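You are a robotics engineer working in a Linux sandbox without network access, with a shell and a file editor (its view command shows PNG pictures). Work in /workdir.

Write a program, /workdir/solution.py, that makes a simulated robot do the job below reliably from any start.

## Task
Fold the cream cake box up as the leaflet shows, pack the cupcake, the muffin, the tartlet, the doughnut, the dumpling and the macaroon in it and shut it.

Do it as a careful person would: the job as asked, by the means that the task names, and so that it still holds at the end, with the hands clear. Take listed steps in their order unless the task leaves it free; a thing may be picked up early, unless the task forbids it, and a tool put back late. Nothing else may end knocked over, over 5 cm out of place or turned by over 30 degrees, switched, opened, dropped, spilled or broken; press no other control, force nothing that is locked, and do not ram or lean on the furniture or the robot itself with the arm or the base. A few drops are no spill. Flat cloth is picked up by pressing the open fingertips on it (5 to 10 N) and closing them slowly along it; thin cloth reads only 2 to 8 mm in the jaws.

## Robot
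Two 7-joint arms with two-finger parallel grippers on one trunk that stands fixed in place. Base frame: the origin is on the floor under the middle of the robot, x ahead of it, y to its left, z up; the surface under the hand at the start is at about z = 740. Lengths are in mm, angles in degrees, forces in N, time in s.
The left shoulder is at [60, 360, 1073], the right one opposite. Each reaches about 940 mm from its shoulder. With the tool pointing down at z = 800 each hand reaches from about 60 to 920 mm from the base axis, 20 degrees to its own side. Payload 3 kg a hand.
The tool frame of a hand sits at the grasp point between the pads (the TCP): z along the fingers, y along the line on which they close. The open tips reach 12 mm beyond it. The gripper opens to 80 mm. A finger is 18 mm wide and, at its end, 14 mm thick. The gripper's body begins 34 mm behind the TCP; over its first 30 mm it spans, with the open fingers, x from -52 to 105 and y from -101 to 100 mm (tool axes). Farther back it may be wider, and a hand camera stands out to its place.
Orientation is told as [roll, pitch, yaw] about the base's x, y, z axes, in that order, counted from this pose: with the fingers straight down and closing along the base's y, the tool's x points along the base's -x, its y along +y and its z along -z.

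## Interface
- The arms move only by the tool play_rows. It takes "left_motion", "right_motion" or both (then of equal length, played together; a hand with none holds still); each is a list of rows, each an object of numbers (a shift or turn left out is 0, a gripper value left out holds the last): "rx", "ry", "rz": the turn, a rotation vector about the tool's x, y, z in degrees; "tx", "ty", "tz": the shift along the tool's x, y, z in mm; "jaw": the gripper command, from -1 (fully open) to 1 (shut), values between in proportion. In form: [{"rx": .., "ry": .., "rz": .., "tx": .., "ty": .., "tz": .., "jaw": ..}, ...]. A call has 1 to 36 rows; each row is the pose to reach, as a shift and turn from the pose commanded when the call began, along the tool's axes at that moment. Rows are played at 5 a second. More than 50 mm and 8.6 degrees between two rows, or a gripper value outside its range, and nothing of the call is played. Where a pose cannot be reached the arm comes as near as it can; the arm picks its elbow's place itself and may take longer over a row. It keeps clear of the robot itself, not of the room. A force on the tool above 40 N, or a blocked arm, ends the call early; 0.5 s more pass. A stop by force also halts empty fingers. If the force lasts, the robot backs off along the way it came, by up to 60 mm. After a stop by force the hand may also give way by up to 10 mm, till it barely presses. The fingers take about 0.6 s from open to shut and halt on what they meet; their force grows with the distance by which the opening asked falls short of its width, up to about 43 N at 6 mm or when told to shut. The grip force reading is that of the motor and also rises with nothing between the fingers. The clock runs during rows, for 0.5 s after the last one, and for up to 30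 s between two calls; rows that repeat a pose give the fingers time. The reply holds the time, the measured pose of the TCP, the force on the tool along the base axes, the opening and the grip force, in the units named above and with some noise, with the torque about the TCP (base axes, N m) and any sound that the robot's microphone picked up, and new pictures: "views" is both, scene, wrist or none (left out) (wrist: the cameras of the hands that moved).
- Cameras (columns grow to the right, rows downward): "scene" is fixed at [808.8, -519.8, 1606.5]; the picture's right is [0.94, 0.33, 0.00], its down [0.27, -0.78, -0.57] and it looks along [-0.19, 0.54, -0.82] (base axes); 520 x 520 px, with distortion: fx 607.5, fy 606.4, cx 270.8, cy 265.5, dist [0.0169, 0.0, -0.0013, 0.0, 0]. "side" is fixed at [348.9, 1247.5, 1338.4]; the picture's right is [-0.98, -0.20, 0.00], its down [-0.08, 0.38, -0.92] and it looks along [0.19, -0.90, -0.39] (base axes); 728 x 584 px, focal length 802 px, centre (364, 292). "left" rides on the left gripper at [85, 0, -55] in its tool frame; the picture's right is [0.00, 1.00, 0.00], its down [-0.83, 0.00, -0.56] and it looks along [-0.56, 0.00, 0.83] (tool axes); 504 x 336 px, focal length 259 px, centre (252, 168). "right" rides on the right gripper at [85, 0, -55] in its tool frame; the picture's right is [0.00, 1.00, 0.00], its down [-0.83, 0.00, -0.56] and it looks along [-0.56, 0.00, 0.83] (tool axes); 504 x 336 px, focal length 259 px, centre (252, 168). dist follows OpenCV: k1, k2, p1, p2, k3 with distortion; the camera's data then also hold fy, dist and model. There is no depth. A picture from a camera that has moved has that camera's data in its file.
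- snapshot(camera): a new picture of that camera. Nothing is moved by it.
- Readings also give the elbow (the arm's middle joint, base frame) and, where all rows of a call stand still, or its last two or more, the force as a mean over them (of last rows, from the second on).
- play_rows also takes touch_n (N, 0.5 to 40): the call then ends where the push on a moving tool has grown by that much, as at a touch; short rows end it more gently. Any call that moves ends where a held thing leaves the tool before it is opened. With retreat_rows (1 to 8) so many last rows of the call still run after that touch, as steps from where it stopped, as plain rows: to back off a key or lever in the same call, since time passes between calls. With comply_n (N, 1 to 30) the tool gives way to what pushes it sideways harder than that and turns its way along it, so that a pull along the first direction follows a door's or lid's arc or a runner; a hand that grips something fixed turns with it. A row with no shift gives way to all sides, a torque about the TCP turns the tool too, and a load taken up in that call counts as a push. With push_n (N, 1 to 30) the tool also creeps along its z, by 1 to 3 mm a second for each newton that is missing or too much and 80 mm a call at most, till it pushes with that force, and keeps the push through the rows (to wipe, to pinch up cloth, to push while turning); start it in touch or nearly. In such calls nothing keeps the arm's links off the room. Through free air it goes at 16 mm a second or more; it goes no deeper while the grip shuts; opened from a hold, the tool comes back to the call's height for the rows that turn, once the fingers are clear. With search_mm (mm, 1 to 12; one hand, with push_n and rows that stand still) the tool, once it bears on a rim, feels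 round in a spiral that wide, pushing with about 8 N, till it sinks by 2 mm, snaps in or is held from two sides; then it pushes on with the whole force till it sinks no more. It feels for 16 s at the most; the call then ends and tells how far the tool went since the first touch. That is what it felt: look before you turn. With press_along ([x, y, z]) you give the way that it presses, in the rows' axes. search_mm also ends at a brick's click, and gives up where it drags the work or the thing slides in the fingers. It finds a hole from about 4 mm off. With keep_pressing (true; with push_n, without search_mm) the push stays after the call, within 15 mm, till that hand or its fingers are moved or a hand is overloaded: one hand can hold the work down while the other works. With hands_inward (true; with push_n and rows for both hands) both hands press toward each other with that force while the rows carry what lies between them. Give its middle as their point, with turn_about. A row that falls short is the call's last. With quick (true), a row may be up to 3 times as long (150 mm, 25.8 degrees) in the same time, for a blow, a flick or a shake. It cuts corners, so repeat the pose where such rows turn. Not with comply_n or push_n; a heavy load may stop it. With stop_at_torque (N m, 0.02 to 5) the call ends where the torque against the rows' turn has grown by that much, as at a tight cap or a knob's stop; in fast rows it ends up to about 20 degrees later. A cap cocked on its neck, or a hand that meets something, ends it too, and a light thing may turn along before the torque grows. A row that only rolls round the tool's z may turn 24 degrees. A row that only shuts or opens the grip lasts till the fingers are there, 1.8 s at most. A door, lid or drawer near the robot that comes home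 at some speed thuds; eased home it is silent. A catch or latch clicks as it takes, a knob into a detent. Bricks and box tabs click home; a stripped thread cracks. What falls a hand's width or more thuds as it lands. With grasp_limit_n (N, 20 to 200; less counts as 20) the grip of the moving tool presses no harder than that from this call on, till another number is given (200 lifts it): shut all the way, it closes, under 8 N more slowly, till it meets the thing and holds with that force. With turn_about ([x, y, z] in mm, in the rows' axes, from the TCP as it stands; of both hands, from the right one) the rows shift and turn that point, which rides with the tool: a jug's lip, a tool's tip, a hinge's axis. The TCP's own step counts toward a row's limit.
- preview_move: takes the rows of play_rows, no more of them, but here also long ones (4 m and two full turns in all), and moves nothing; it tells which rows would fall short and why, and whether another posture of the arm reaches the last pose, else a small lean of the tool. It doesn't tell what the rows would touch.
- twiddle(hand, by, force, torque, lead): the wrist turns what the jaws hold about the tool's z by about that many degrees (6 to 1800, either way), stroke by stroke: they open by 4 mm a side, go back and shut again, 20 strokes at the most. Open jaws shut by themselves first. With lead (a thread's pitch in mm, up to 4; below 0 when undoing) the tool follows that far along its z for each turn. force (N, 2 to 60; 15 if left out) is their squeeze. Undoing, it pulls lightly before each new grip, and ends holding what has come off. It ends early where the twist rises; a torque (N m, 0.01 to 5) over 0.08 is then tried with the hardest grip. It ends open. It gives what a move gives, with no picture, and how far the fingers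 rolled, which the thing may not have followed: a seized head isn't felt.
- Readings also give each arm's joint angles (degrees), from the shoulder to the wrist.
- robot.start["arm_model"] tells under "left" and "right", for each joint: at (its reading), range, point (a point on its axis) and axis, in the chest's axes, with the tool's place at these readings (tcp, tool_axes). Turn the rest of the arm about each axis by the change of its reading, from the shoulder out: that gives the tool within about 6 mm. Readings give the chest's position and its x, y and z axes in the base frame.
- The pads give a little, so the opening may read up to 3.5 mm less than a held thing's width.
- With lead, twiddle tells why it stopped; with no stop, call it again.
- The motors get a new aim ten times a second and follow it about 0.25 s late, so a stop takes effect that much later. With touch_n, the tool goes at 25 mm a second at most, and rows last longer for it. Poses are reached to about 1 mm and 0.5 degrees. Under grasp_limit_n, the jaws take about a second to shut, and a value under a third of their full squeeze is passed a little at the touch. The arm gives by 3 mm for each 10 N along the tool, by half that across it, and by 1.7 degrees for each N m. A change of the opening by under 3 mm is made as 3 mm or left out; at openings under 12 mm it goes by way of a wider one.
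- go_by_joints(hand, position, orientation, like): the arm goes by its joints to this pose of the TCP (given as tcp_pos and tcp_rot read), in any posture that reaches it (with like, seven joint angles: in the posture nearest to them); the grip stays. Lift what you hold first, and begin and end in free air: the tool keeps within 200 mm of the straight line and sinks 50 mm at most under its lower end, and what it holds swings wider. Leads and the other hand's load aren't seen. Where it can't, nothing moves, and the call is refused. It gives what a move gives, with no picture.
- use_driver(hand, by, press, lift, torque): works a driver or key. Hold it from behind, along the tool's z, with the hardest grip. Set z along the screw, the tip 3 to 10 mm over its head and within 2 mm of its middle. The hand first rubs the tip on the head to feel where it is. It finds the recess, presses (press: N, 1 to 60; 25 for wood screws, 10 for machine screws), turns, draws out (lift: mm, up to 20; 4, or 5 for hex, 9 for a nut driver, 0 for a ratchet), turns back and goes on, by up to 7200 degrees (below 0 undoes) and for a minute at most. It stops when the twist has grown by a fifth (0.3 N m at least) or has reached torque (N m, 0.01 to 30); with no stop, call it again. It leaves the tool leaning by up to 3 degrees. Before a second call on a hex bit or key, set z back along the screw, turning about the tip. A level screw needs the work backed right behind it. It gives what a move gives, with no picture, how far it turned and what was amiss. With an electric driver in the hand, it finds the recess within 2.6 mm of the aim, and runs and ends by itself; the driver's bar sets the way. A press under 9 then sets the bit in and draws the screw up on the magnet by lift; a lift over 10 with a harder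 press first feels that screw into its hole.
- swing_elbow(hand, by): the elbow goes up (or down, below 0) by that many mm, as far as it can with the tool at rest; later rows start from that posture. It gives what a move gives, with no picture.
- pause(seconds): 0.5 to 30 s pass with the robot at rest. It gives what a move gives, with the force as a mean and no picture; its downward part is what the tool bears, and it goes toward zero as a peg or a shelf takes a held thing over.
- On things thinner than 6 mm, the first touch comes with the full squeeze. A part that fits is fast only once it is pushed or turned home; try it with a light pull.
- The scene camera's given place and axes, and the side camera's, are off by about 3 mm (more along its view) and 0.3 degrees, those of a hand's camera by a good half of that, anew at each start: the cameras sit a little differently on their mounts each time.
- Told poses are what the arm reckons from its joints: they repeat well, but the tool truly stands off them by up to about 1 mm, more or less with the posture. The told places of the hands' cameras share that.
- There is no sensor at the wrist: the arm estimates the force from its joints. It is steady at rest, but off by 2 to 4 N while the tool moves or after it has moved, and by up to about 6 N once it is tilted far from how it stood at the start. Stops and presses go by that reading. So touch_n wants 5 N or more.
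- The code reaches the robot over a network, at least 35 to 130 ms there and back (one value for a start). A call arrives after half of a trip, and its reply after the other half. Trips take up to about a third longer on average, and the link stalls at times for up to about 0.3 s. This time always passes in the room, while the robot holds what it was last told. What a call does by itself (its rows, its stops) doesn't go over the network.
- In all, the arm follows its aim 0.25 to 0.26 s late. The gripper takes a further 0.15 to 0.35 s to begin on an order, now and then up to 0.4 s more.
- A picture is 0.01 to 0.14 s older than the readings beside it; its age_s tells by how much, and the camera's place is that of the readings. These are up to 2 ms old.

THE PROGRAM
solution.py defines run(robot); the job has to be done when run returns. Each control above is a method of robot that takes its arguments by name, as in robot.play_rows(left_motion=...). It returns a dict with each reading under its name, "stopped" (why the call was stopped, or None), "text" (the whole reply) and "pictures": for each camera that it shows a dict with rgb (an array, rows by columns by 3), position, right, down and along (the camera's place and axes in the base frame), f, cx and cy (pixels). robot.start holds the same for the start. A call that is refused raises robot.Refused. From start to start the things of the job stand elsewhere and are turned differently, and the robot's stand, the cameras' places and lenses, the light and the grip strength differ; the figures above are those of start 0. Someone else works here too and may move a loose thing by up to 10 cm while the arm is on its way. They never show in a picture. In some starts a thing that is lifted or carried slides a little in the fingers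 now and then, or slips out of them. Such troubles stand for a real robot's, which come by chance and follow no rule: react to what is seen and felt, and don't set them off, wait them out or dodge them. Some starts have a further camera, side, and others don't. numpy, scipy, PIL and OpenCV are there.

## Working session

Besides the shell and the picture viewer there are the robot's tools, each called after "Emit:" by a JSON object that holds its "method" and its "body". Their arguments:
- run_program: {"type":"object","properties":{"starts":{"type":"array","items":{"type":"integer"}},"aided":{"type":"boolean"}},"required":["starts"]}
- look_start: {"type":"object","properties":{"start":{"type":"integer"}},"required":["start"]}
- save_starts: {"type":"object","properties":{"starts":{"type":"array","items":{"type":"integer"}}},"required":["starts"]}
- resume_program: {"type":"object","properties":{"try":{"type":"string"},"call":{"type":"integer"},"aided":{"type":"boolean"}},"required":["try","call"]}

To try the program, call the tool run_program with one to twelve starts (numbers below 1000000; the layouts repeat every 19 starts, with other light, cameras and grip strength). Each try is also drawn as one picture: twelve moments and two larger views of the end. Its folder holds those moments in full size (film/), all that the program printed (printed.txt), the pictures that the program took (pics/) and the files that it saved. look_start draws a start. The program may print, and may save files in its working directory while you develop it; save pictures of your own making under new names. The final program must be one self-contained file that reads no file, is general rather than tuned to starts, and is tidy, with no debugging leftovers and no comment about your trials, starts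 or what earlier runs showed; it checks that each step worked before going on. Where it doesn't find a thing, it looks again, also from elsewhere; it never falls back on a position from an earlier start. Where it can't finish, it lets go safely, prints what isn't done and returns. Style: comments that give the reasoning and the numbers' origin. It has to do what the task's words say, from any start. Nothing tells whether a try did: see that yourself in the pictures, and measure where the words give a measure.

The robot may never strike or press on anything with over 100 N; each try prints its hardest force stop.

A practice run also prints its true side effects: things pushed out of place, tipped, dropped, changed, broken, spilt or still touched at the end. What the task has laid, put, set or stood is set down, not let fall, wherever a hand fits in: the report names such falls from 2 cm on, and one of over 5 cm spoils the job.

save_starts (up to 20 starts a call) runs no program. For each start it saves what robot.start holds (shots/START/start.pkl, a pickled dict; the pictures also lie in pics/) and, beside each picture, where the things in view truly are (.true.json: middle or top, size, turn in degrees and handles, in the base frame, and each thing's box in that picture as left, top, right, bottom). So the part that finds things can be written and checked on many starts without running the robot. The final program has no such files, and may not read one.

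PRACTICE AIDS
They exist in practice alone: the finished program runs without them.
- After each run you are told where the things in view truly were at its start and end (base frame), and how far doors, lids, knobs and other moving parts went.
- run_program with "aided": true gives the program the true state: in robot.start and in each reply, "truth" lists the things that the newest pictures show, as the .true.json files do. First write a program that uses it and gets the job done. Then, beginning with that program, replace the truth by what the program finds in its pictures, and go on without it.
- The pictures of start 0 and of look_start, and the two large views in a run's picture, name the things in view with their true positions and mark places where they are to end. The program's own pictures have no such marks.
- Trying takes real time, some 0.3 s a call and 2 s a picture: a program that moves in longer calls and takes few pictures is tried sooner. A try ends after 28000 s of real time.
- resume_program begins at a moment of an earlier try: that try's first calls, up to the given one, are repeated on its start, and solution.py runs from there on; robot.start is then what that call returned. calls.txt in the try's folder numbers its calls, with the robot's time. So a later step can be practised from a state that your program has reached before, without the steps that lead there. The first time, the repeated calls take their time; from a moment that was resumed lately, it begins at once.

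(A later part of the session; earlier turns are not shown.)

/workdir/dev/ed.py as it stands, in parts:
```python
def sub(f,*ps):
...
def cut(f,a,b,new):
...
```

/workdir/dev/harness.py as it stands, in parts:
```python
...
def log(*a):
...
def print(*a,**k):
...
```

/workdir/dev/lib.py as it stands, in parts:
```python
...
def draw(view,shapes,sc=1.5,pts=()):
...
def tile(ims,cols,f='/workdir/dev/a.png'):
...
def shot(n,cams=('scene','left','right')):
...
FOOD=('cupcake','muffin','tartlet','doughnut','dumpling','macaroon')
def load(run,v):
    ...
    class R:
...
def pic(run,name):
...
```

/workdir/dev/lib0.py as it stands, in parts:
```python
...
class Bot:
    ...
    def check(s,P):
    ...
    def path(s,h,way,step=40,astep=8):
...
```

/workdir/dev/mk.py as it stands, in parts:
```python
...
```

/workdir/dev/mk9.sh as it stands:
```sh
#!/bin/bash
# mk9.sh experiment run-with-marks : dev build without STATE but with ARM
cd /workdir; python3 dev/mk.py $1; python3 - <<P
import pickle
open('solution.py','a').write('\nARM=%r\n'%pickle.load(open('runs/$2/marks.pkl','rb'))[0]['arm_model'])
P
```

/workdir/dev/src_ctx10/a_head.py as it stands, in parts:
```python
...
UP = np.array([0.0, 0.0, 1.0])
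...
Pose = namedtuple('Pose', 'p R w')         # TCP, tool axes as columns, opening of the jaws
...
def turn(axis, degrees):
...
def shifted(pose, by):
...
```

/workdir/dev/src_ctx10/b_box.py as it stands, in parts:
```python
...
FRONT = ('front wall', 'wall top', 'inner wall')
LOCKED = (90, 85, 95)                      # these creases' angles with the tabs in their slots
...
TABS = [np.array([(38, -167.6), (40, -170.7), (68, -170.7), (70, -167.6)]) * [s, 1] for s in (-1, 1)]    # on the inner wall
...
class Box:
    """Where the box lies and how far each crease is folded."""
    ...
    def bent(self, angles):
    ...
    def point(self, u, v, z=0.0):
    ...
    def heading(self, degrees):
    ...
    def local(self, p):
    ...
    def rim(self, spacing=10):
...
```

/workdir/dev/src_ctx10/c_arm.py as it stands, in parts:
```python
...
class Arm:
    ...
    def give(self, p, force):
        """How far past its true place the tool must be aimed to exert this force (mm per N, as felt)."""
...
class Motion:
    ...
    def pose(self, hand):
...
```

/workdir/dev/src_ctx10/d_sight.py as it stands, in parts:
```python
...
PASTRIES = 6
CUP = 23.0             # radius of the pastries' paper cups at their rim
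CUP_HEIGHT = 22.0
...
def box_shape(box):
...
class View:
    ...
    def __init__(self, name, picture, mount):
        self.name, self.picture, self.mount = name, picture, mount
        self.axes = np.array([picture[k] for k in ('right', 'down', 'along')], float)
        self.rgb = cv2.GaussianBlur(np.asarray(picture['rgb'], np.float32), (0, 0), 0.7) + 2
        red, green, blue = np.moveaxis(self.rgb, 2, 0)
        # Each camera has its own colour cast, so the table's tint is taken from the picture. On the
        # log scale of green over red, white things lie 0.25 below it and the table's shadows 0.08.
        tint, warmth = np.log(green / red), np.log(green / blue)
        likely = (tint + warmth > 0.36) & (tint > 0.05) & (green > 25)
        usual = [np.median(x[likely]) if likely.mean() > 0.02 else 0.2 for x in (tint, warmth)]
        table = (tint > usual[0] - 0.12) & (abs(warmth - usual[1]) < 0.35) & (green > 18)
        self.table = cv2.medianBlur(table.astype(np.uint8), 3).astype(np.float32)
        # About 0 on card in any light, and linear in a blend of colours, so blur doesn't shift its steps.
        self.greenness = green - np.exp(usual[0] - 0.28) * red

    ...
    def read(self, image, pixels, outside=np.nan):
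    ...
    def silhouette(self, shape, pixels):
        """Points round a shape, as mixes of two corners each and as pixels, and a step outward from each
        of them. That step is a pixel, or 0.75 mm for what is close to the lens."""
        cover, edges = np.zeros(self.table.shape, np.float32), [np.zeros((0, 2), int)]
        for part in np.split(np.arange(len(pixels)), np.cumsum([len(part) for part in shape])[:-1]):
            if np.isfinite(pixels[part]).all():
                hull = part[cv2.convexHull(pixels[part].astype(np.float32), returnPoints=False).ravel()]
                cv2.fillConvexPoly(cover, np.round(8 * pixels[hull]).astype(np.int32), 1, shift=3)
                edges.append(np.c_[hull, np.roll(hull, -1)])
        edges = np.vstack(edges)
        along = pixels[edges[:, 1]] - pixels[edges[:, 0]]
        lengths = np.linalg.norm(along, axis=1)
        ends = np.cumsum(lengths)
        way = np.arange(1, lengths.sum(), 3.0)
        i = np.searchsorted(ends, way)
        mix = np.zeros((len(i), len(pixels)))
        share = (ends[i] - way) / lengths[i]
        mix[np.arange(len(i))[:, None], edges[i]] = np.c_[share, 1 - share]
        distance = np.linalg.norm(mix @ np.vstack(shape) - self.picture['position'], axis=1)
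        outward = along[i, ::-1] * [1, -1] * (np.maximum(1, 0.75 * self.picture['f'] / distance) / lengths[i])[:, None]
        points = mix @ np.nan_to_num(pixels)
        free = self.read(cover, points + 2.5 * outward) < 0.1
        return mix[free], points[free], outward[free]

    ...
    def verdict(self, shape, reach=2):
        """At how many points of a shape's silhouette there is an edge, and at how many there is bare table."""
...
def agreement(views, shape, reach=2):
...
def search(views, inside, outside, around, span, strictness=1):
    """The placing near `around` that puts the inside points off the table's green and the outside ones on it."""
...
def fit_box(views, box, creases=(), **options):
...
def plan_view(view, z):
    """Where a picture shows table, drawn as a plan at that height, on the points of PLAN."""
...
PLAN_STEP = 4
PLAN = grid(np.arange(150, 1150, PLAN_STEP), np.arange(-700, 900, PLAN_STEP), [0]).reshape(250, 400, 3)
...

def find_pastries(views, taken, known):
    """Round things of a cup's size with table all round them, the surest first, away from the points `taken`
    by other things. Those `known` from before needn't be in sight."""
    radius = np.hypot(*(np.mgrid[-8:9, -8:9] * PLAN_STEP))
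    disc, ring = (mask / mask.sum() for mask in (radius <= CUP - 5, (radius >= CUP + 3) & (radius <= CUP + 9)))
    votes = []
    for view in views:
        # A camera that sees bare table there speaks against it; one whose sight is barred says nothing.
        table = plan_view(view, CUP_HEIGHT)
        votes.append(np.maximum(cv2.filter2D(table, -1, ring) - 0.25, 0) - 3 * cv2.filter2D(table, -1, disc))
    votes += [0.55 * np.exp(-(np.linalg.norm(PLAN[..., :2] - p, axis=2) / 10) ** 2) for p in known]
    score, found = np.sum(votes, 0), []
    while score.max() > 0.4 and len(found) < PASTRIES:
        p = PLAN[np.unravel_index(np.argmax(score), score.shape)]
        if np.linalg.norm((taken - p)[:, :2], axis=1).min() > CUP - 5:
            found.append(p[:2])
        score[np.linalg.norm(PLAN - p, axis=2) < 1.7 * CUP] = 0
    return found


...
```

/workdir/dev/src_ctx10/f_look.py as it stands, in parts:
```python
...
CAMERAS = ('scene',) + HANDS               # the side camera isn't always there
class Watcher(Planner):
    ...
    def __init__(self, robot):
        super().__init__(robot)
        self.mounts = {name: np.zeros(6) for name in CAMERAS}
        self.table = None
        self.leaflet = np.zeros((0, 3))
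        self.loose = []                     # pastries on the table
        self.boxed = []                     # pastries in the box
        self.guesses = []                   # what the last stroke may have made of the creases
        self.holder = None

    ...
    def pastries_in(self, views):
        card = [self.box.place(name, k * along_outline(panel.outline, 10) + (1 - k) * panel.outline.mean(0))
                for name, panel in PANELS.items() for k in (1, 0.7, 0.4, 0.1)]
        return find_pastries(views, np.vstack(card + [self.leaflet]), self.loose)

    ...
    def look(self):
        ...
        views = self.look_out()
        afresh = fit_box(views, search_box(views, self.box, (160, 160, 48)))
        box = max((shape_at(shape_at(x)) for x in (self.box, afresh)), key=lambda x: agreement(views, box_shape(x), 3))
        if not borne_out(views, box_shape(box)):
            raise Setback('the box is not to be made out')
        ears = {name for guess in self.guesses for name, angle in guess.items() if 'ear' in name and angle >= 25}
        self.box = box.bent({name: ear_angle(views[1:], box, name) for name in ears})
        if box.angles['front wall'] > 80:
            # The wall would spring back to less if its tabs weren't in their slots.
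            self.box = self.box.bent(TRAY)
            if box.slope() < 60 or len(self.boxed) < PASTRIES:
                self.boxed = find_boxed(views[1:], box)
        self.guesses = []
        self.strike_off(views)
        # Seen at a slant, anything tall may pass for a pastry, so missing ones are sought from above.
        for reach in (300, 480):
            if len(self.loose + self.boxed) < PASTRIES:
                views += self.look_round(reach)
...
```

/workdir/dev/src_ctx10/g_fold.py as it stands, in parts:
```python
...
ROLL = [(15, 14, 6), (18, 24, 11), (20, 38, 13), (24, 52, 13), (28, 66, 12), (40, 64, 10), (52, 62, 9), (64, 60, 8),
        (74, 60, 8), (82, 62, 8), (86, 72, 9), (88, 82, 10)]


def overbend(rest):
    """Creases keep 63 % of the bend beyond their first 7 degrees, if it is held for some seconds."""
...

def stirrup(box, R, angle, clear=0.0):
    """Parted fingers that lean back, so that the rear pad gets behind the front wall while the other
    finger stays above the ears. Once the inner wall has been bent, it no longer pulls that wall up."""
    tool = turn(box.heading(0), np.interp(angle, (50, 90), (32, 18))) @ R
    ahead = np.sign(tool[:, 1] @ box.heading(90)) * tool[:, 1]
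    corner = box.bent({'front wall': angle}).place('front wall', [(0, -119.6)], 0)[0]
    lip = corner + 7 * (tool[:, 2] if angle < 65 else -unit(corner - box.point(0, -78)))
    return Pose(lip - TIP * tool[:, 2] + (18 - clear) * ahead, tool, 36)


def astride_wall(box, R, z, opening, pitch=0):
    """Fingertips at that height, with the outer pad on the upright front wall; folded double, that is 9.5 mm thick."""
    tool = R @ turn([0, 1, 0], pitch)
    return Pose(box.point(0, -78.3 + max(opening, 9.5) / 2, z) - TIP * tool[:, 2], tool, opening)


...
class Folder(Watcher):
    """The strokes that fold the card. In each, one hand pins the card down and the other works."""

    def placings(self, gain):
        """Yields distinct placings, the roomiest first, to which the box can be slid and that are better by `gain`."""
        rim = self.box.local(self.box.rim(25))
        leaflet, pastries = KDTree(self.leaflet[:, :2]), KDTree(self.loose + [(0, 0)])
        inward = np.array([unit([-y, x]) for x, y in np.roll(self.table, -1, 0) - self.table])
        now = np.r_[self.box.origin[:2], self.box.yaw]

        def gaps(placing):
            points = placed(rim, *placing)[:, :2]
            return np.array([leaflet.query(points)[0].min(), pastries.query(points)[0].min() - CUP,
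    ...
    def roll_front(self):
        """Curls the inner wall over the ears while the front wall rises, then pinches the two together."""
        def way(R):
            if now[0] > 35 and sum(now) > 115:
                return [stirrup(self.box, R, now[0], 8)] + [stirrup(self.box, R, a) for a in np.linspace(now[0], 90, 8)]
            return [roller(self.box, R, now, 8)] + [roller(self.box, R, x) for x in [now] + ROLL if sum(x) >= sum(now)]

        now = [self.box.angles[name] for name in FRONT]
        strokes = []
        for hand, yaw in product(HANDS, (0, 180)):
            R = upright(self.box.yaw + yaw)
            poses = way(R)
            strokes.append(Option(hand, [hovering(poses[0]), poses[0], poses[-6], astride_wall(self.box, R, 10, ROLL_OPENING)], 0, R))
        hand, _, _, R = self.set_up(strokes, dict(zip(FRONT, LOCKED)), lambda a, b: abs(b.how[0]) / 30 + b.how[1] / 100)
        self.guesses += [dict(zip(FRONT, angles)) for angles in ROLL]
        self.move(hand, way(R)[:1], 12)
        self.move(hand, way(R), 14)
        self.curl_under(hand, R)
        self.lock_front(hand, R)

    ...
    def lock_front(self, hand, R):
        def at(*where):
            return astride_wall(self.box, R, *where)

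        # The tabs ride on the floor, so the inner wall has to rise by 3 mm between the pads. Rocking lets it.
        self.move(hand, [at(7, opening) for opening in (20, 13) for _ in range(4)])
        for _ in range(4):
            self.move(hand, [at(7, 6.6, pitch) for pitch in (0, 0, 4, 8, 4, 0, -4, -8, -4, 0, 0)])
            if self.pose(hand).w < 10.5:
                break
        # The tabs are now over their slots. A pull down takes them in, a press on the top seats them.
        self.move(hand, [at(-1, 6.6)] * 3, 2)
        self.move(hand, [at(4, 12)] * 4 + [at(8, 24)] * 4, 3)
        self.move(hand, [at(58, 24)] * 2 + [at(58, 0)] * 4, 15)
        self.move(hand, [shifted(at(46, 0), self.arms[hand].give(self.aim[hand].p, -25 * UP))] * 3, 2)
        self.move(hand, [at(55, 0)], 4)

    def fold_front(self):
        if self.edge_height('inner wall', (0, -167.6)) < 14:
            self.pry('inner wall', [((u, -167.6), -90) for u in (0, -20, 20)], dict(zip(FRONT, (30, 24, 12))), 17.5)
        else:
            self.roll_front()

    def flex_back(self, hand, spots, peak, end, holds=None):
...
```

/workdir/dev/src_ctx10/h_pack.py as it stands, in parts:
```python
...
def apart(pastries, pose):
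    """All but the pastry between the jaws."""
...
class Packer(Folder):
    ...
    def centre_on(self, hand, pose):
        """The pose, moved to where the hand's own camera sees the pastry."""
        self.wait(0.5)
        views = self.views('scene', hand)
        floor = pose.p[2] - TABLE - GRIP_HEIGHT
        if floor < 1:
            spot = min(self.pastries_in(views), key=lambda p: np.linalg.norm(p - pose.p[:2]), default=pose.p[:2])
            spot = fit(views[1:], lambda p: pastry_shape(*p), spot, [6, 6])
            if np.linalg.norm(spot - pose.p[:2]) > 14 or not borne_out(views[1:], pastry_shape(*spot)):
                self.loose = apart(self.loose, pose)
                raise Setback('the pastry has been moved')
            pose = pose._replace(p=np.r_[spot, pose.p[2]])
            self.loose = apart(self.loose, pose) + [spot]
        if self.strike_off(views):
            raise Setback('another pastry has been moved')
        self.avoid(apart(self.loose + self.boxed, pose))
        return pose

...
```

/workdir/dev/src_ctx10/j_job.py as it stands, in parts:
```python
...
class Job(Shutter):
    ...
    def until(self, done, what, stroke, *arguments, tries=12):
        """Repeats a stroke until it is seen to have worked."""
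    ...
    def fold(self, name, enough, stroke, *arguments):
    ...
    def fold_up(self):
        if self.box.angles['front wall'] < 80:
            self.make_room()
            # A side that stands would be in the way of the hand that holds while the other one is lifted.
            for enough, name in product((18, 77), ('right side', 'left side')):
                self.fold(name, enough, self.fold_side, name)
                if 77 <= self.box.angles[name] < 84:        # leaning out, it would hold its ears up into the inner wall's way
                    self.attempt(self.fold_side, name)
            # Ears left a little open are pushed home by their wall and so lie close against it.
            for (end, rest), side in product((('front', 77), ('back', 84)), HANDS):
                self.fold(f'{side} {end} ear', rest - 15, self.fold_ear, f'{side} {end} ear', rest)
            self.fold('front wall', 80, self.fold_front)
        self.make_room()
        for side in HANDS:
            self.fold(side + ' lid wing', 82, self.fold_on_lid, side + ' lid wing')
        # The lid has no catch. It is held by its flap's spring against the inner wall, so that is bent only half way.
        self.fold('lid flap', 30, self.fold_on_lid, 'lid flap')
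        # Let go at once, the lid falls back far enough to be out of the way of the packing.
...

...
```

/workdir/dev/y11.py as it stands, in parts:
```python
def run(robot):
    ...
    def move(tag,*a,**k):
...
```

```bash
cd /workdir && cat > dev/food.py <<'E'
exec(open('/workdir/dev/lib.py').read())
import os
from multiprocessing import Pool
def old(views):
    radius = np.hypot(*(np.mgrid[-8:9, -8:9] * PLAN_STEP))
    disc, ring = (mask / mask.sum() for mask in (radius <= CUP - 5, (radius >= CUP + 3) & (radius <= CUP + 9)))
    return sum(np.maximum(cv2.filter2D(t, -1, ring) - 0.25, 0) - 3 * cv2.filter2D(t, -1, disc) for t in (plan_view(v,CUP_HEIGHT) for v in views))
def new(rd,r0,r1,th,k):
    def f(views):
        radius = np.hypot(*(np.mgrid[-8:9, -8:9] * PLAN_STEP))
        disc, ring = (mask / mask.sum() for mask in (radius <= rd, (radius >= r0) & (radius <= r1)))
        F=lambda t,m: cv2.filter2D(t,-1,m,borderType=cv2.BORDER_CONSTANT)
        return sum(np.maximum(F(t, ring) - th, 0)/(1-th) - k * F(t, disc) for t in (np.maximum(plan_view(v,CUP_HEIGHT),plan_view(v,0)) for v in views))
    return f
VAR=[old,new(13,22,28,0.5,3),new(13,25,31,0.5,4),new(13,25,31,0.55,4),new(10,25,31,0.55,4)]
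def peaks(score,n=14):
    out=[]
    for _ in range(n):
        i=np.unravel_index(np.argmax(score),score.shape); out.append((PLAN[i][:2],score[i])); score[np.linalg.norm(PLAN-PLAN[i],axis=2)<39]=-9
    return out
def one(run):
    n=int(run.split('start')[1])%19; _,T,_=shot(n); P=np.array([T[f]['centre'][:2] for f in FOOD])
    N=[os.path.basename(f)[:-4] for f in sorted(glob.glob(f'/workdir/runs/{run}/pics/0[0-3]?_*.png')) if 'side' not in f][:9]
    V=[pic(run,x) for x in N]; R=[]
    for views in (V[:2]+V[4:],V[3:]):
        r=[]
        for f in VAR:
            pk=peaks(f(views)); tr=[max([s for q,s in pk if np.linalg.norm(q-p)<16]+[-1]) for p in P]
            r.append((min(tr),max(s for q,s in pk if np.linalg.norm(P-q,axis=1).min()>=16),max(min(np.linalg.norm(q-p) for q,s in pk) for p in P)))
        R.append(r)
    return R
runs=sorted(os.path.basename(d) for g in('112','124','125') for d in glob.glob(f'/workdir/runs/{g}_*'))
with Pool(2) as Q: R=np.array(Q.map(one,runs))
np.set_printoptions(precision=2)
for s in (0,1):
    for k in range(len(VAR)):
        x=R[:,s,k]; print(s,k,'true',np.sort(x[:,0])[:5],'phantom',np.sort(x[:,1])[-4:],'margin',np.sort(x[:,0]-x[:,1])[:4],'err',np.sort(x[:,2])[-4:],runs[np.argmin(x[:,0]-x[:,1])])
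E
cat > dev/e.py <<'E'
exec(open('/workdir/dev/ed.py').read())
sub('d_sight',("""        table = (tint > usual[0] - 0.12) & (abs(warmth - usual[1]) < 0.35) & (green > 18)
""","""        table = (tint > usual[0] - 0.12) & (abs(warmth - usual[1]) < 0.35) & (green > 18)
        # Green icing that is blurred into its white cup has the same tint, but is half as bright again.
        table &= green < 1.3 * np.percentile(np.r_[green[table], 255], 90)
"""))
E
cat dev/ed.py; python3 dev/e.py; python3 dev/food.py 2>&1 | tail -12
```

```text
def sub(f,*ps):
    f='/workdir/'+f; s=open(f).read()
    for a,b in ps:
        assert a in s,(f,a); s=s.replace(a,b)
    open(f,'w').write(s)
def cut(f,a,b,new):
    f='/workdir/'+f; s=open(f).read(); i=s.index(a); j=s.index(b,i) if b else len(s); open(f,'w').write(s[:i]+new+s[j:])
0 0 true [0.6  0.61 0.69 0.73 0.78] phantom [0.49 0.52 0.57 0.6 ] margin [0.11 0.26 0.3  0.3 ] err [ 8.06  8.06 10.05 10.3 ] 125_start101
0 1 true [-1.    0.25  0.31  0.77  0.81] phantom [0.2  0.22 0.31 0.52] margin [-1.1   0.22  0.22  0.35] err [  9.85  10.44  10.44 100.7 ] 125_start111
0 2 true [0.1  0.32 0.59 0.99 1.  ] phantom [0.29 0.29 0.37 0.37] margin [-0.05  0.2   0.49  0.8 ] err [7.62 8.25 8.25 9.85] 125_start111
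0 3 true [-1.    0.2   0.35  0.99  1.  ] phantom [0.08 0.09 0.1  0.21] margin [-1.05  0.2   0.34  0.89] err [  8.25   8.25   9.85 104.1 ] 125_start111
0 4 true [0.72 0.8  0.99 1.   1.  ] phantom [0.32 0.33 0.37 0.44] margin [0.47 0.68 0.75 0.77] err [8.6  9.06 9.22 9.85] 125_start111
1 0 true [0.28 0.3  0.46 0.59 0.67] phantom [0.6  0.65 0.65 0.67] margin [-0.38  0.02  0.03  0.06] err [ 8.94  9.85 12.   12.73] 125_start108
1 1 true [-1.   -1.   -1.   -1.    0.44] phantom [0.19 0.2  0.22 0.25] margin [-1.2  -1.13 -1.12 -1.11] err [ 93.39  94.4   97.35 145.8 ] 125_start108
1 2 true [-1.   -1.   -1.   -1.    0.77] phantom [0.29 0.29 0.33 0.35] margin [-1.27 -1.26 -1.19 -1.18] err [ 83.29  94.4   97.35 145.8 ] 125_start108
1 3 true [-1.   -1.   -1.   -1.    0.65] phantom [0.08 0.09 0.09 0.09] margin [-1.09 -1.06 -1.04 -1.  ] err [ 93.39  94.4   97.35 145.8 ] 125_start108
1 4 true [0.05 0.46 0.58 0.7  0.95] phantom [0.36 0.36 0.38 0.46] margin [-0.14  0.21  0.24  0.34] err [11.7  12.37 13.93 14.32] 125_start111Traceback (most recent call last):
  File "/workdir/dev/e.py", line 2, in <module>
    sub('d_sight',("""        table = (tint > usual[0] - 0.12) & (abs(warmth - usual[1]) < 0.35) & (green > 18)
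    ~~~^^^^^^^^^^^^^^^^^^^^^^^^^^^^^^^^^^^^^^^^^^^^^^^^^^^^^^^^^^^^^^^^^^^^^^^^^^^^^^^^^^^^^^^^^^^^^^^^^^^^^^^^
    ""","""        table = (tint > usual[0] - 0.12) & (abs(warmth - usual[1]) < 0.35) & (green > 18)
    ^^^^^^^^^^^^^^^^^^^^^^^^^^^^^^^^^^^^^^^^^^^^^^^^^^^^^^^^^^^^^^^^^^^^^^^^^^^^^^^^^^^^^^^^^^^^^^^^
            # Green icing that is blurred into its white cup has the same tint, but is half as bright again.
            ^^^^^^^^^^^^^^^^^^^^^^^^^^^^^^^^^^^^^^^^^^^^^^^^^^^^^^^^^^^^^^^^^^^^^^^^^^^^^^^^^^^^^^^^^^^^^^^^
            table &= green < 1.3 * np.percentile(np.r_[green[table], 255], 90)
            ^^^^^^^^^^^^^^^^^^^^^^^^^^^^^^^^^^^^^^^^^^^^^^^^^^^^^^^^^^^^^^^^^^
    """))
    ^^^^^
  File "<string>", line 2, in sub
FileNotFoundError: [Errno 2] No such file or directory: '/workdir/d_sight'
```

```bash
cd /workdir && sed -i "s#sub('d_sight'#sub('src/d_sight.py'#" dev/e.py && python3 dev/e.py; sed -i 's/^VAR=.*/VAR=[old,new(13,25,31,0.5,2),new(13,25,31,0.5,3),new(13,25,31,0.55,3),new(10,25,31,0.55,3)]/' dev/food.py; python3 dev/food.py 2>&1 | tail -12
```

```text
0 0 true [0.67 0.69 0.73 0.78 0.81] phantom [0.49 0.52 0.57 0.6 ] margin [0.11 0.3  0.36 0.4 ] err [ 8.06  8.06 10.05 10.3 ] 125_start101
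0 1 true [0.71 0.99 1.   1.   1.04] phantom [0.36 0.37 0.37 0.41] margin [0.5  0.67 0.8  0.81] err [7.62 8.25 8.25 9.85] 125_start103
0 2 true [0.48 0.54 0.9  0.99 1.  ] phantom [0.32 0.33 0.37 0.39] margin [0.34 0.38 0.77 0.78] err [7.62 8.25 8.25 9.85] 125_start103
0 3 true [0.36 0.42 0.66 0.99 1.  ] phantom [0.08 0.1  0.11 0.21] margin [0.36 0.37 0.63 0.89] err [7.62 8.25 8.25 9.85] 125_start103
0 4 true [0.8  0.85 0.99 1.   1.  ] phantom [0.33 0.33 0.37 0.48] margin [0.6  0.67 0.72 0.74] err [8.6  9.06 9.22 9.85] 125_start111
1 0 true [0.46 0.59 0.67 0.68 0.71] phantom [0.6  0.65 0.65 0.67] margin [0.02 0.03 0.05 0.12] err [ 8.94  9.85 12.   12.73] 125_start111
1 1 true [-1.    0.03  0.48  0.71  0.86] phantom [0.35 0.38 0.42 0.5 ] margin [-1.5  -0.2   0.17  0.52] err [12.21 13.04 14.21 17.72] 124_start4
1 2 true [-1.   -1.    0.17  0.27  0.81] phantom [0.29 0.35 0.36 0.36] margin [-1.26 -1.19 -0.12  0.08] err [12.21 12.53 17.72 97.35] 124_start4
1 3 true [-1.   -1.   -1.    0.14  0.7 ] phantom [0.09 0.09 0.1  0.11] margin [-1.11 -1.06 -1.02  0.09] err [12.53 17.72 78.09 97.35] 125_start108
1 4 true [-1.    0.2   0.66  0.69  0.77] phantom [0.38 0.44 0.47 1.17] margin [-2.17 -0.04  0.32  0.4 ] err [11.18 11.7  13.93 18.25] 112_start10
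```

```bash
cd /workdir && python3 - <<'E'
exec(open('/workdir/dev/ed.py').read())
sub('dev/food.py',("V=[pic(run,x) for x in N]; R=[]","""V=[pic(run,x) for x in N]; R=[]; M={c:np.zeros(6) for c in CAMERAS}
    for v in V: v.mount=M[v.name]
    b=T['cream cake box']; fit_box(V[:2]+V[4:],Box(*b['centre'][:2],b['yaw']),mounts=True)"""))
E
python3 dev/food.py 2>&1 | tail -12
```

```text
0 0 true [0.72 0.75 0.81 0.81 1.06] phantom [0.54 0.57 0.63 0.79] margin [0.4  0.44 0.47 0.47] err [5.39 6.08 6.08 7.07] 125_start103
0 1 true [0.99 1.   1.   1.39 1.89] phantom [0.44 0.51 0.54 0.54] margin [0.55 0.62 0.76 0.95] err [6.71 6.71 7.07 7.28] 124_start18
0 2 true [0.99 1.   1.   1.38 1.89] phantom [0.44 0.44 0.48 0.51] margin [0.56 0.65 0.83 0.95] err [6.71 6.71 7.07 7.28] 124_start18
0 3 true [0.99 1.   1.   1.31 1.76] phantom [0.13 0.13 0.14 0.19] margin [0.86 0.95 0.95 1.22] err [6.71 6.71 7.07 7.28] 124_start18
0 4 true [0.99 1.   1.   1.34 1.76] phantom [0.49 0.5  0.6  0.63] margin [0.5  0.55 0.84 0.84] err [6.71 7.07 7.07 7.28] 124_start1
1 0 true [0.66 0.71 0.73 0.75 0.79] phantom [0.57 0.57 0.6  0.62] margin [0.16 0.24 0.33 0.4 ] err [6.71 6.71 7.07 7.28] 125_start103
1 1 true [1.   1.   1.36 1.43 1.48] phantom [0.45 0.47 0.55 0.58] margin [0.73 0.85 0.89 1.05] err [ 6.71  6.71  7.07 10.44] 125_start100
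1 2 true [1.   1.   1.34 1.43 1.48] phantom [0.43 0.46 0.48 0.51] margin [0.73 0.86 0.88 1.08] err [ 6.71  6.71  7.07 10.44] 125_start100
1 3 true [1.   1.   1.27 1.37 1.42] phantom [0.13 0.14 0.14 0.16] margin [0.92 0.95 1.17 1.29] err [ 6.71  6.71  7.28 10.44] 125_start100
1 4 true [1.   1.   1.34 1.38 1.43] phantom [0.56 0.59 0.6  0.64] margin [0.73 0.85 0.86 0.94] err [ 7.07  8.06 10.44 11.05] 125_start100
```

```bash
cd /workdir && grep -n clicks src/*.py; cat > dev/e.py <<'E'
exec(open('/workdir/dev/ed.py').read())
cut('src/d_sight.py','def find_pastries(','        p = PLAN[np.unravel','''def find_pastries(views, taken, known, vacant):
    """Round things of a cup's size with table all round them, the surest first, away from the points `taken`
    by other things. Those `known` from before needn't be in sight; spots once found `vacant` need more proof."""
    radius = np.hypot(*(np.mgrid[-8:9, -8:9] * PLAN_STEP))
    masks = [mask / mask.sum() for mask in (radius <= CUP - 10, (radius >= CUP + 2) & (radius <= CUP + 8))]
    votes = [weight * np.exp(-(np.linalg.norm(PLAN[..., :2] - p, axis=2) / width) ** 2)
             for spots, weight, width in ((known, 0.55, 10), (vacant, -0.4, 25)) for p in spots]
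    for view in views:
        # A cup hides the table both from its foot's height and from its rim's.
        table = np.maximum(plan_view(view, 0), plan_view(view, CUP_HEIGHT))
        disc, ring = (cv2.filter2D(table, -1, mask, borderType=cv2.BORDER_CONSTANT) for mask in masks)
        # A corner of something large leaves 55 % of the ring free. A camera that sees bare table
        # within speaks against the spot; one whose sight is barred says nothing.
        votes.append(np.maximum(ring - 0.55, 0) / 0.45 - 3 * disc)
    score, found = np.sum(votes, 0), []
    while score.max() > 0.2 and len(found) < PASTRIES:
''')
sub('src/f_look.py',("self.leaflet]), self.loose)","self.leaflet]), self.loose, self.vacant)"),
 ("        self.guesses = []                   # what","        self.vacant = []                    # where a hand has gone for one in vain\n        self.guesses = []                   # what"))
sub('src/h_pack.py',("""                self.loose = apart(self.loose, pose)
                raise""","""                self.loose = apart(self.loose, pose)
                self.vacant.append(pose.p[:2])
                raise"""))
sub('src/g_fold.py',
("""(74, 60, 8), (82, 62, 8), (86, 72, 9), (88, 82, 10)]
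""","""(74, 60, 8), (82, 62, 8), (86, 72, 9), (88, 82, 10)]
# What they may spring back to if the tabs miss their slots: by `overbend`, less what their weight takes off.
SPRUNG = list(product((33, 47), (56,), (10, 35, 61)))
"""),
("""    finger stays above the ears. Once the inner wall has been bent, it no longer pulls that wall up.\"\"\"""",
 """    finger stays beyond the inner wall. Once that has been bent, it no longer pulls the front wall up.\"\"\""""),
("def stirrup(box, R, angle, clear=0.0):","def stirrup(box, R, angle, clear=0.0, opening=60):"),
("(18 - clear) * ahead, tool, 36)","(opening / 2 - clear) * ahead, tool, opening)"),
("def astride_wall(box, R, z, opening, pitch=0):","def astride_wall(box, R, z, opening, pitch=0, lean=0):"),
("    tool = R @ turn([0, 1, 0], pitch)\n    return Pose(box.point(0, -78.3","    tool = turn(box.heading(180), lean) @ R @ turn([0, 1, 0], pitch)\n    return Pose(box.point(0, -78.3"),
("""            if now[0] > 35 and sum(now) > 115:
                return [stirrup(self.box, R, now[0], 8)] + [stirrup(self.box, R, a) for a in np.linspace(now[0], 90, 8)]
""","""            if now[0] > 22 and sum(now) > 115:
                rise = [stirrup(self.box, R, angle) for angle in np.linspace(now[0], 90, 8)]
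                return [stirrup(self.box, R, now[0], 8)] + rise + [stirrup(self.box, R, 90, 0, 36)] * 3
"""),
("for angles in ROLL]\n        self.move(hand, way(R)[:1], 12)","for angles in ROLL + SPRUNG]\n        self.clicks = 0\n        self.move(hand, way(R)[:1], 12)"),
("""        # The tabs are now over their slots. A pull down takes them in, a press on the top seats them.
        self.move(hand, [at(-1, 6.6)] * 3, 2)
""","""        # The tabs are now over their slots. As the hand pulls down and leans inward by 10 degrees,
        # the inner pad sinks 2 mm more than the outer one and takes them in.
        self.move(hand, [at(-1, 6.6, 0, lean) for lean in (0, 0, 2, 4, 6, 8, 10, 10, 7, 4, 0, 0)], 2)
"""),
("""        self.move(hand, [shifted(at(46, 0), self.arms[hand].give(self.aim[hand].p, -25 * UP))] * 3, 2)
""","""        # A press on the top seats them, each with a click.
        for force in (25, 32):
            self.move(hand, [shifted(at(46, 0), self.arms[hand].give(self.aim[hand].p, -force * UP))] * 3, 2)
            if self.clicks >= len(TABS):
                break
"""))
E
python3 dev/e.py; cat > dev/t.py <<'E'
exec(open('/workdir/dev/lib.py').read())
for run,n,pl in (('125_start103',359,(592,182,-6)),('125_start105',467,(617,76,-11)),('126_start103',0,0),('126_start105',0,0)):
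    mk=pickle.load(open(f'/workdir/runs/126{run[3:]}/marks.pkl','rb'))
    if n:
        s,_,_=load('126'+run[3:],29); V=[pic(run,f'{n+1+i:03}_{c}') for i,c in enumerate(CAMERAS)]
        for v in V: v.mount=s.mounts[v.name]
        b=Box(*pl,s.box.angles)
    else:
        k=int(re.search(r'v(\d+): FW=90',open(f'/workdir/runs/{run}/log.txt').read())[1]); s,V,T=load(run,k); b=s.box
    print(run,sorted([(round(agreement(V,box_shape(b.bent(dict(zip(FRONT,a)))),6)),a) for a in ROLL+SPRUNG+[LOCKED]])[::-1][:5], round(agreement(V,box_shape(b.bent(dict(zip(FRONT,LOCKED)))),6)))
    if n:
        f=fit_box(V,b.bent(dict(zip(FRONT,(33,56,61)))),FRONT); print(f.origin,f.yaw,[round(f.angles[k]) for k in FRONT])
s,V,T=load('126_start103',31); b=fit_box(V,s.box); print(s.box.local(b.origin),b.yaw-s.box.yaw,[v.verdict(box_shape(b),7) for v in V],T['cream cake box'],s.box.origin,s.box.yaw)
tile([draw(v,[box_shape(b)],1) for v in V],2)
E
python3 dev/t.py
```

```text
src/c_arm.py:155:        self.clicks = 0
src/c_arm.py:229:        self.clicks += reply['text'].count('click')Traceback (most recent call last):
  File "/workdir/dev/t.py", line 5, in <module>
    s,_,_=load('126'+run[3:],29); V=[pic(run,f'{n+1+i:03}_{c}') for i,c in enumerate(CAMERAS)]
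                                     ~~~^^^^^^^^^^^^^^^^^^^^^^^
  File "<string>", line 31, in pic
FileNotFoundError: [Errno 2] No such file or directory: '/workdir/runs/125_start103/pics/360_scene.json'
```

View /workdir/dev/a.png

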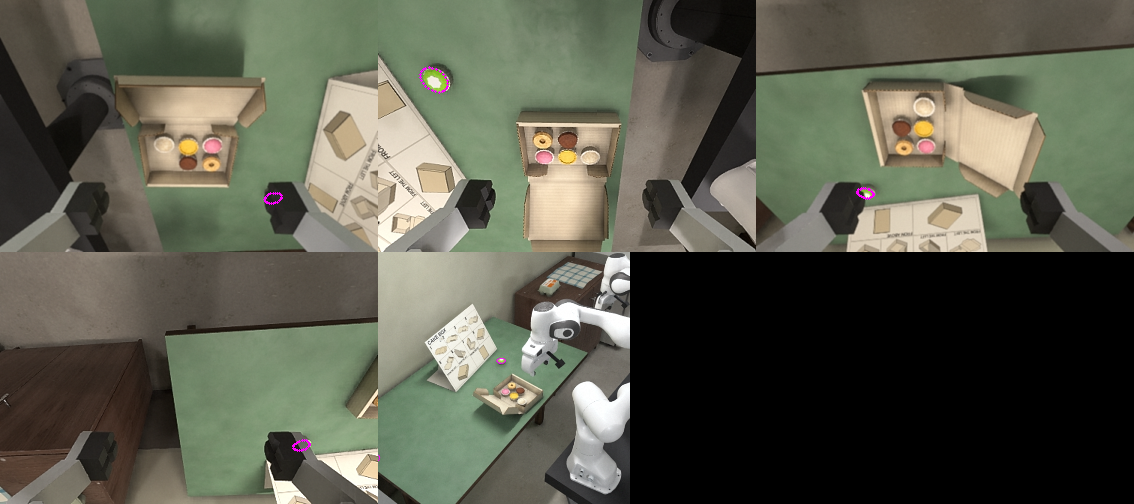

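```bash
cd /workdir && sed -i 's/{n+1+i:03}/{n+i:03}/' dev/t.py && python3 dev/t.py
```

```text
Traceback (most recent call last):
  File "/workdir/dev/t.py", line 5, in <module>
    s,_,_=load('126'+run[3:],29); V=[pic(run,f'{n+i:03}_{c}') for i,c in enumerate(CAMERAS)]
                                     ~~~^^^^^^^^^^^^^^^^^^^^^
  File "<string>", line 31, in pic
FileNotFoundError: [Errno 2] No such file or directory: '/workdir/runs/125_start103/pics/359_scene.json'
```

```bash
cd /workdir && cat >> dev/lib.py <<'E'
def snaps(run,call,n=3):
    """views taken by snapshot calls from that call number on"""
    import os
    C=[int(l.split()[0]) for l in open(f'/workdir/runs/{run}/calls.txt') if 'snapshot' in l]
    N=sorted((os.path.basename(f)[:-4] for f in glob.glob(f'/workdir/runs/{run}/pics/*.png')),key=lambda x:int(x.split('_')[0])); N=[x for x in N if not x.startswith('000_')]
    assert len(N)==len(C); i=C.index(call); return [pic(run,x) for x in N[i:i+n]]
E
sed -i "s/V=\[pic(run,f'{n+i:03}_{c}') for i,c in enumerate(CAMERAS)\]/V=snaps(run,n)/" dev/t.py && python3 dev/t.py
```

```text
125_start103 [(820, (82, 62, 8)), (809, (86, 72, 9)), (773, (88, 82, 10)), (749, (90, 85, 95)), (604, (74, 60, 8))] 749
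[591.7 180.7 740. ] -6.355178775204087 [13, 68, 68]
125_start105 [(898, (82, 62, 8)), (885, (86, 72, 9)), (839, (88, 82, 10)), (820, (90, 85, 95)), (691, (74, 60, 8))] 820
[614.7  75.7 740. ] -11.282062567228754 [-5, 73, 69]
126_start103 [(755, (82, 62, 8)), (754, (86, 72, 9)), (721, (88, 82, 10)), (707, (90, 85, 95)), (552, (74, 60, 8))] 707
126_start105 [(918, (86, 72, 9)), (904, (82, 62, 8)), (861, (88, 82, 10)), (849, (90, 85, 95)), (697, (74, 60, 8))] 849
[ 2.3 -0.3  0. ] 0.5454858046960736 [array([124.,   0.]), array([49.9, 41. ])] {'name': 'cream cake box', 'centre': [599.0, 183.0, 742.0], 'size': [198.0, 153.0, 3.0], 'yaw': -7.0, 'tilt': 0, 'foot_top_z': [740.0, 743.0]} [598.5 181.  740. ] -7.360054054805987
```

```bash
cd /workdir && dev/mk9.sh y10 126_start103; cat > dev/t.py <<'E'
exec(open('/workdir/dev/lib.py').read())
ims=[]
for run,ns in (('125_start103',(359,372,387,408)),('125_start105',(467,488))):
    for n in ns:
        v=snaps(run,n)[1]; ims.append(draw(v,[],1.6)[230:480,220:580])
s,V,T=load('126_start103',30); ims.append(draw(V[1],[],1.6)[230:480,220:580])
s,V,T=load('126_start103',31); b=fit_box(V,s.box); ims.append(draw(V[1],[box_shape(b)],0.72))
tile(ims,4)
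E
python3 dev/t.py
```

```text
(no output)
```

View /workdir/dev/a.png

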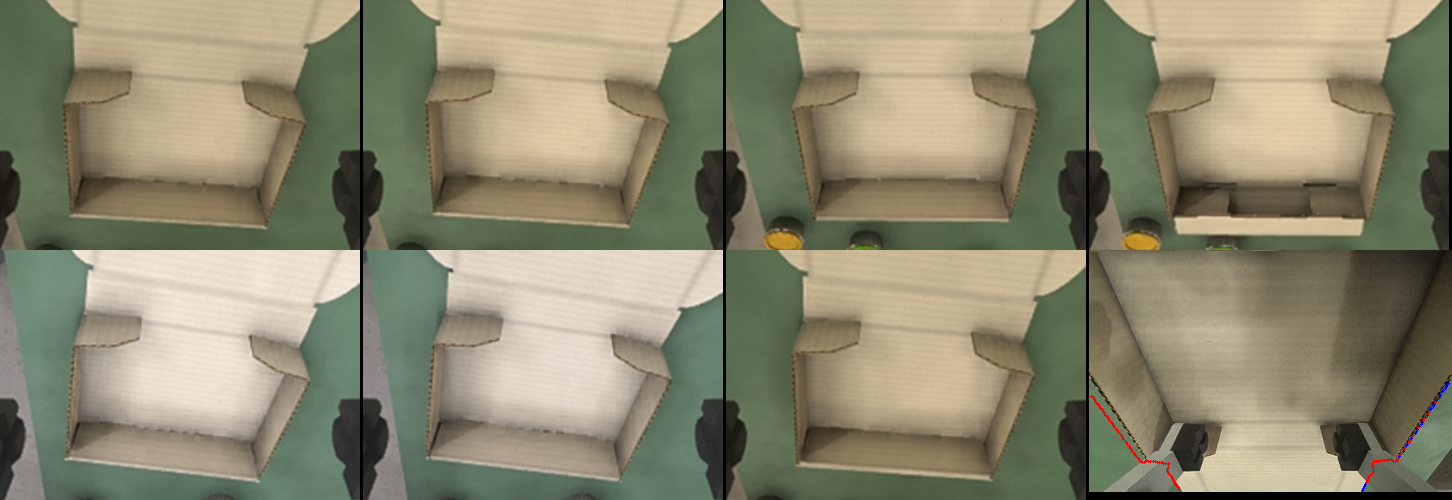

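```bash
cd /workdir
cat > dev/e.py <<'E'
exec(open('/workdir/dev/ed.py').read())
sub('src/g_fold.py',("        self.clicks = 0\n        self.move(hand, way(R)[:1], 12)","        self.move(hand, way(R)[:1], 12)"),
("""        self.move(hand, [at(55, 0)], 4)
""","""        self.move(hand, [at(55, 0)], 4)
        self.lockings += 1

    def locked(self):
        \"\"\"Tabs that miss their slots may stick on the floor for minutes and keep the wall up, so their clicks
        are the proof. In case those went unheard, three whole goes count as well.\"\"\"
        return self.box.angles['front wall'] >= 80 and (self.clicks >= len(TABS) or self.lockings >= 3)
"""),
("""other works.\"\"\"

    def placings""","""other works.\"\"\"
    lockings = 0                            # how often the front wall has been pinched and pressed home

    def placings"""))
sub('src/f_look.py',("            # The wall would spring back to less if its tabs weren't in their slots.\n","            # The wall stays up only with the inner wall tucked down, which also sets the sides and front ears.\n"))
sub('src/j_job.py',("            self.fold('front wall', 80, self.fold_front)","            self.until(self.locked, 'the front wall does not lock', self.fold_front, tries=18)"))
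sub('src/d_sight.py',("        distance = np.linalg.norm(mix @ np.vstack(shape) - self.picture['position'], axis=1)","        depth = (mix @ np.vstack(shape) - self.picture['position']) @ self.axes[2]"),("self.picture['f'] / distance)","self.picture['f'] / depth)"))
E
python3 dev/e.py; cat dev/multi.py; cat > dev/t.py <<'E'
exec(open('/workdir/dev/lib.py').read())
from multiprocessing import Pool
def one(a):
    run,k=a; s,V,T=load(run,k); b=fit_box(V,s.box); e,bare=sum(v.verdict(box_shape(b),7) for v in V)
    return round(bare/max(e,1),2),round(np.linalg.norm(b.rim()-s.box.rim(),axis=1).max(),1),round(e),run,k
A=[('126_start103',31)]+[(f.split('/')[-2],int(k)) for f in glob.glob('/workdir/runs/12[46]_*/log.txt') for k in re.findall(r'confirm v(\d+)',open(f).read())]
with Pool(2) as P: R=P.map(one,A)
print(len(R),R[0]); print(*[tuple(map(str,r)) for r in sorted(R)[-5:]+sorted(R,key=lambda r:r[1])[-5:]],sep='\n')
E
python3 dev/t.py
```

```text
# multi.py "run mark step;step" ... : one dev build that serves several resumes (picked by the robot's time)
import sys,glob,pickle,base64,os
src=''.join(open(f).read() for f in sorted(glob.glob('/workdir/src/[a-y]_*.py'))); A=[]
for a in sys.argv[1:]:
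    r,m,steps=a.split(' ',2); d=f'/workdir/runs/{r}'
    st=pickle.load(open(d+'/v%03d.pkl'%int(m[1:]),'rb'))['state'] if m[0]=='v' else pickle.load(open(d+'/marks.pkl','rb'))[int(m)]
    n=[l.split()[0] for l in open(d+'/calls.txt') if l.split()[0].isdigit() and float(l.split()[1])<=st['t']+0.051 and 'snapshot' not in l and 'preview' not in l]
    print('resume',r,'call',n[-1],st['name']); A.append((st,steps.split(';')))
s='\nimport pickle,base64\nALL=pickle.loads(base64.b64decode(%r))\n'%base64.b64encode(pickle.dumps(A))
extra=open('/workdir/dev/extra.py').read() if os.path.exists('/workdir/dev/extra.py') else ''
open('/workdir/solution.py','w').write(src+s+open('/workdir/dev/harness.py').read()+extra+'''
def run(robot):
    global STATE
    STATE,steps=min(ALL,key=lambda a:abs(a[0]['t']-robot.start['time_s']))
    d=Dev(robot)
    for step in steps:
        try: eval(step,dict(globals(),d=d))
        except (Unfinished,Setback) as e: print('UNFINISHED',e)
''')
293 (np.float64(0.01), np.float64(1.0), 192, '126_start103', 31)
('0.13', '2.0', '336', '124_start3', '83')
('0.13', '3.0', '464', '124_start4', '86')
('0.13', '3.2', '318', '124_start1', '23')
('0.13', '3.4', '414', '124_start18', '93')
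('0.18', '9.9', '293', '124_start17', '83')
('0.0', '6.2', '339', '124_start18', '45')
('0.0', '6.7', '337', '124_start18', '47')
('0.11', '7.1', '219', '124_start17', '49')
('0.18', '9.9', '293', '124_start17', '83')
('0.02', '10.2', '504', '124_start11', '56')
```

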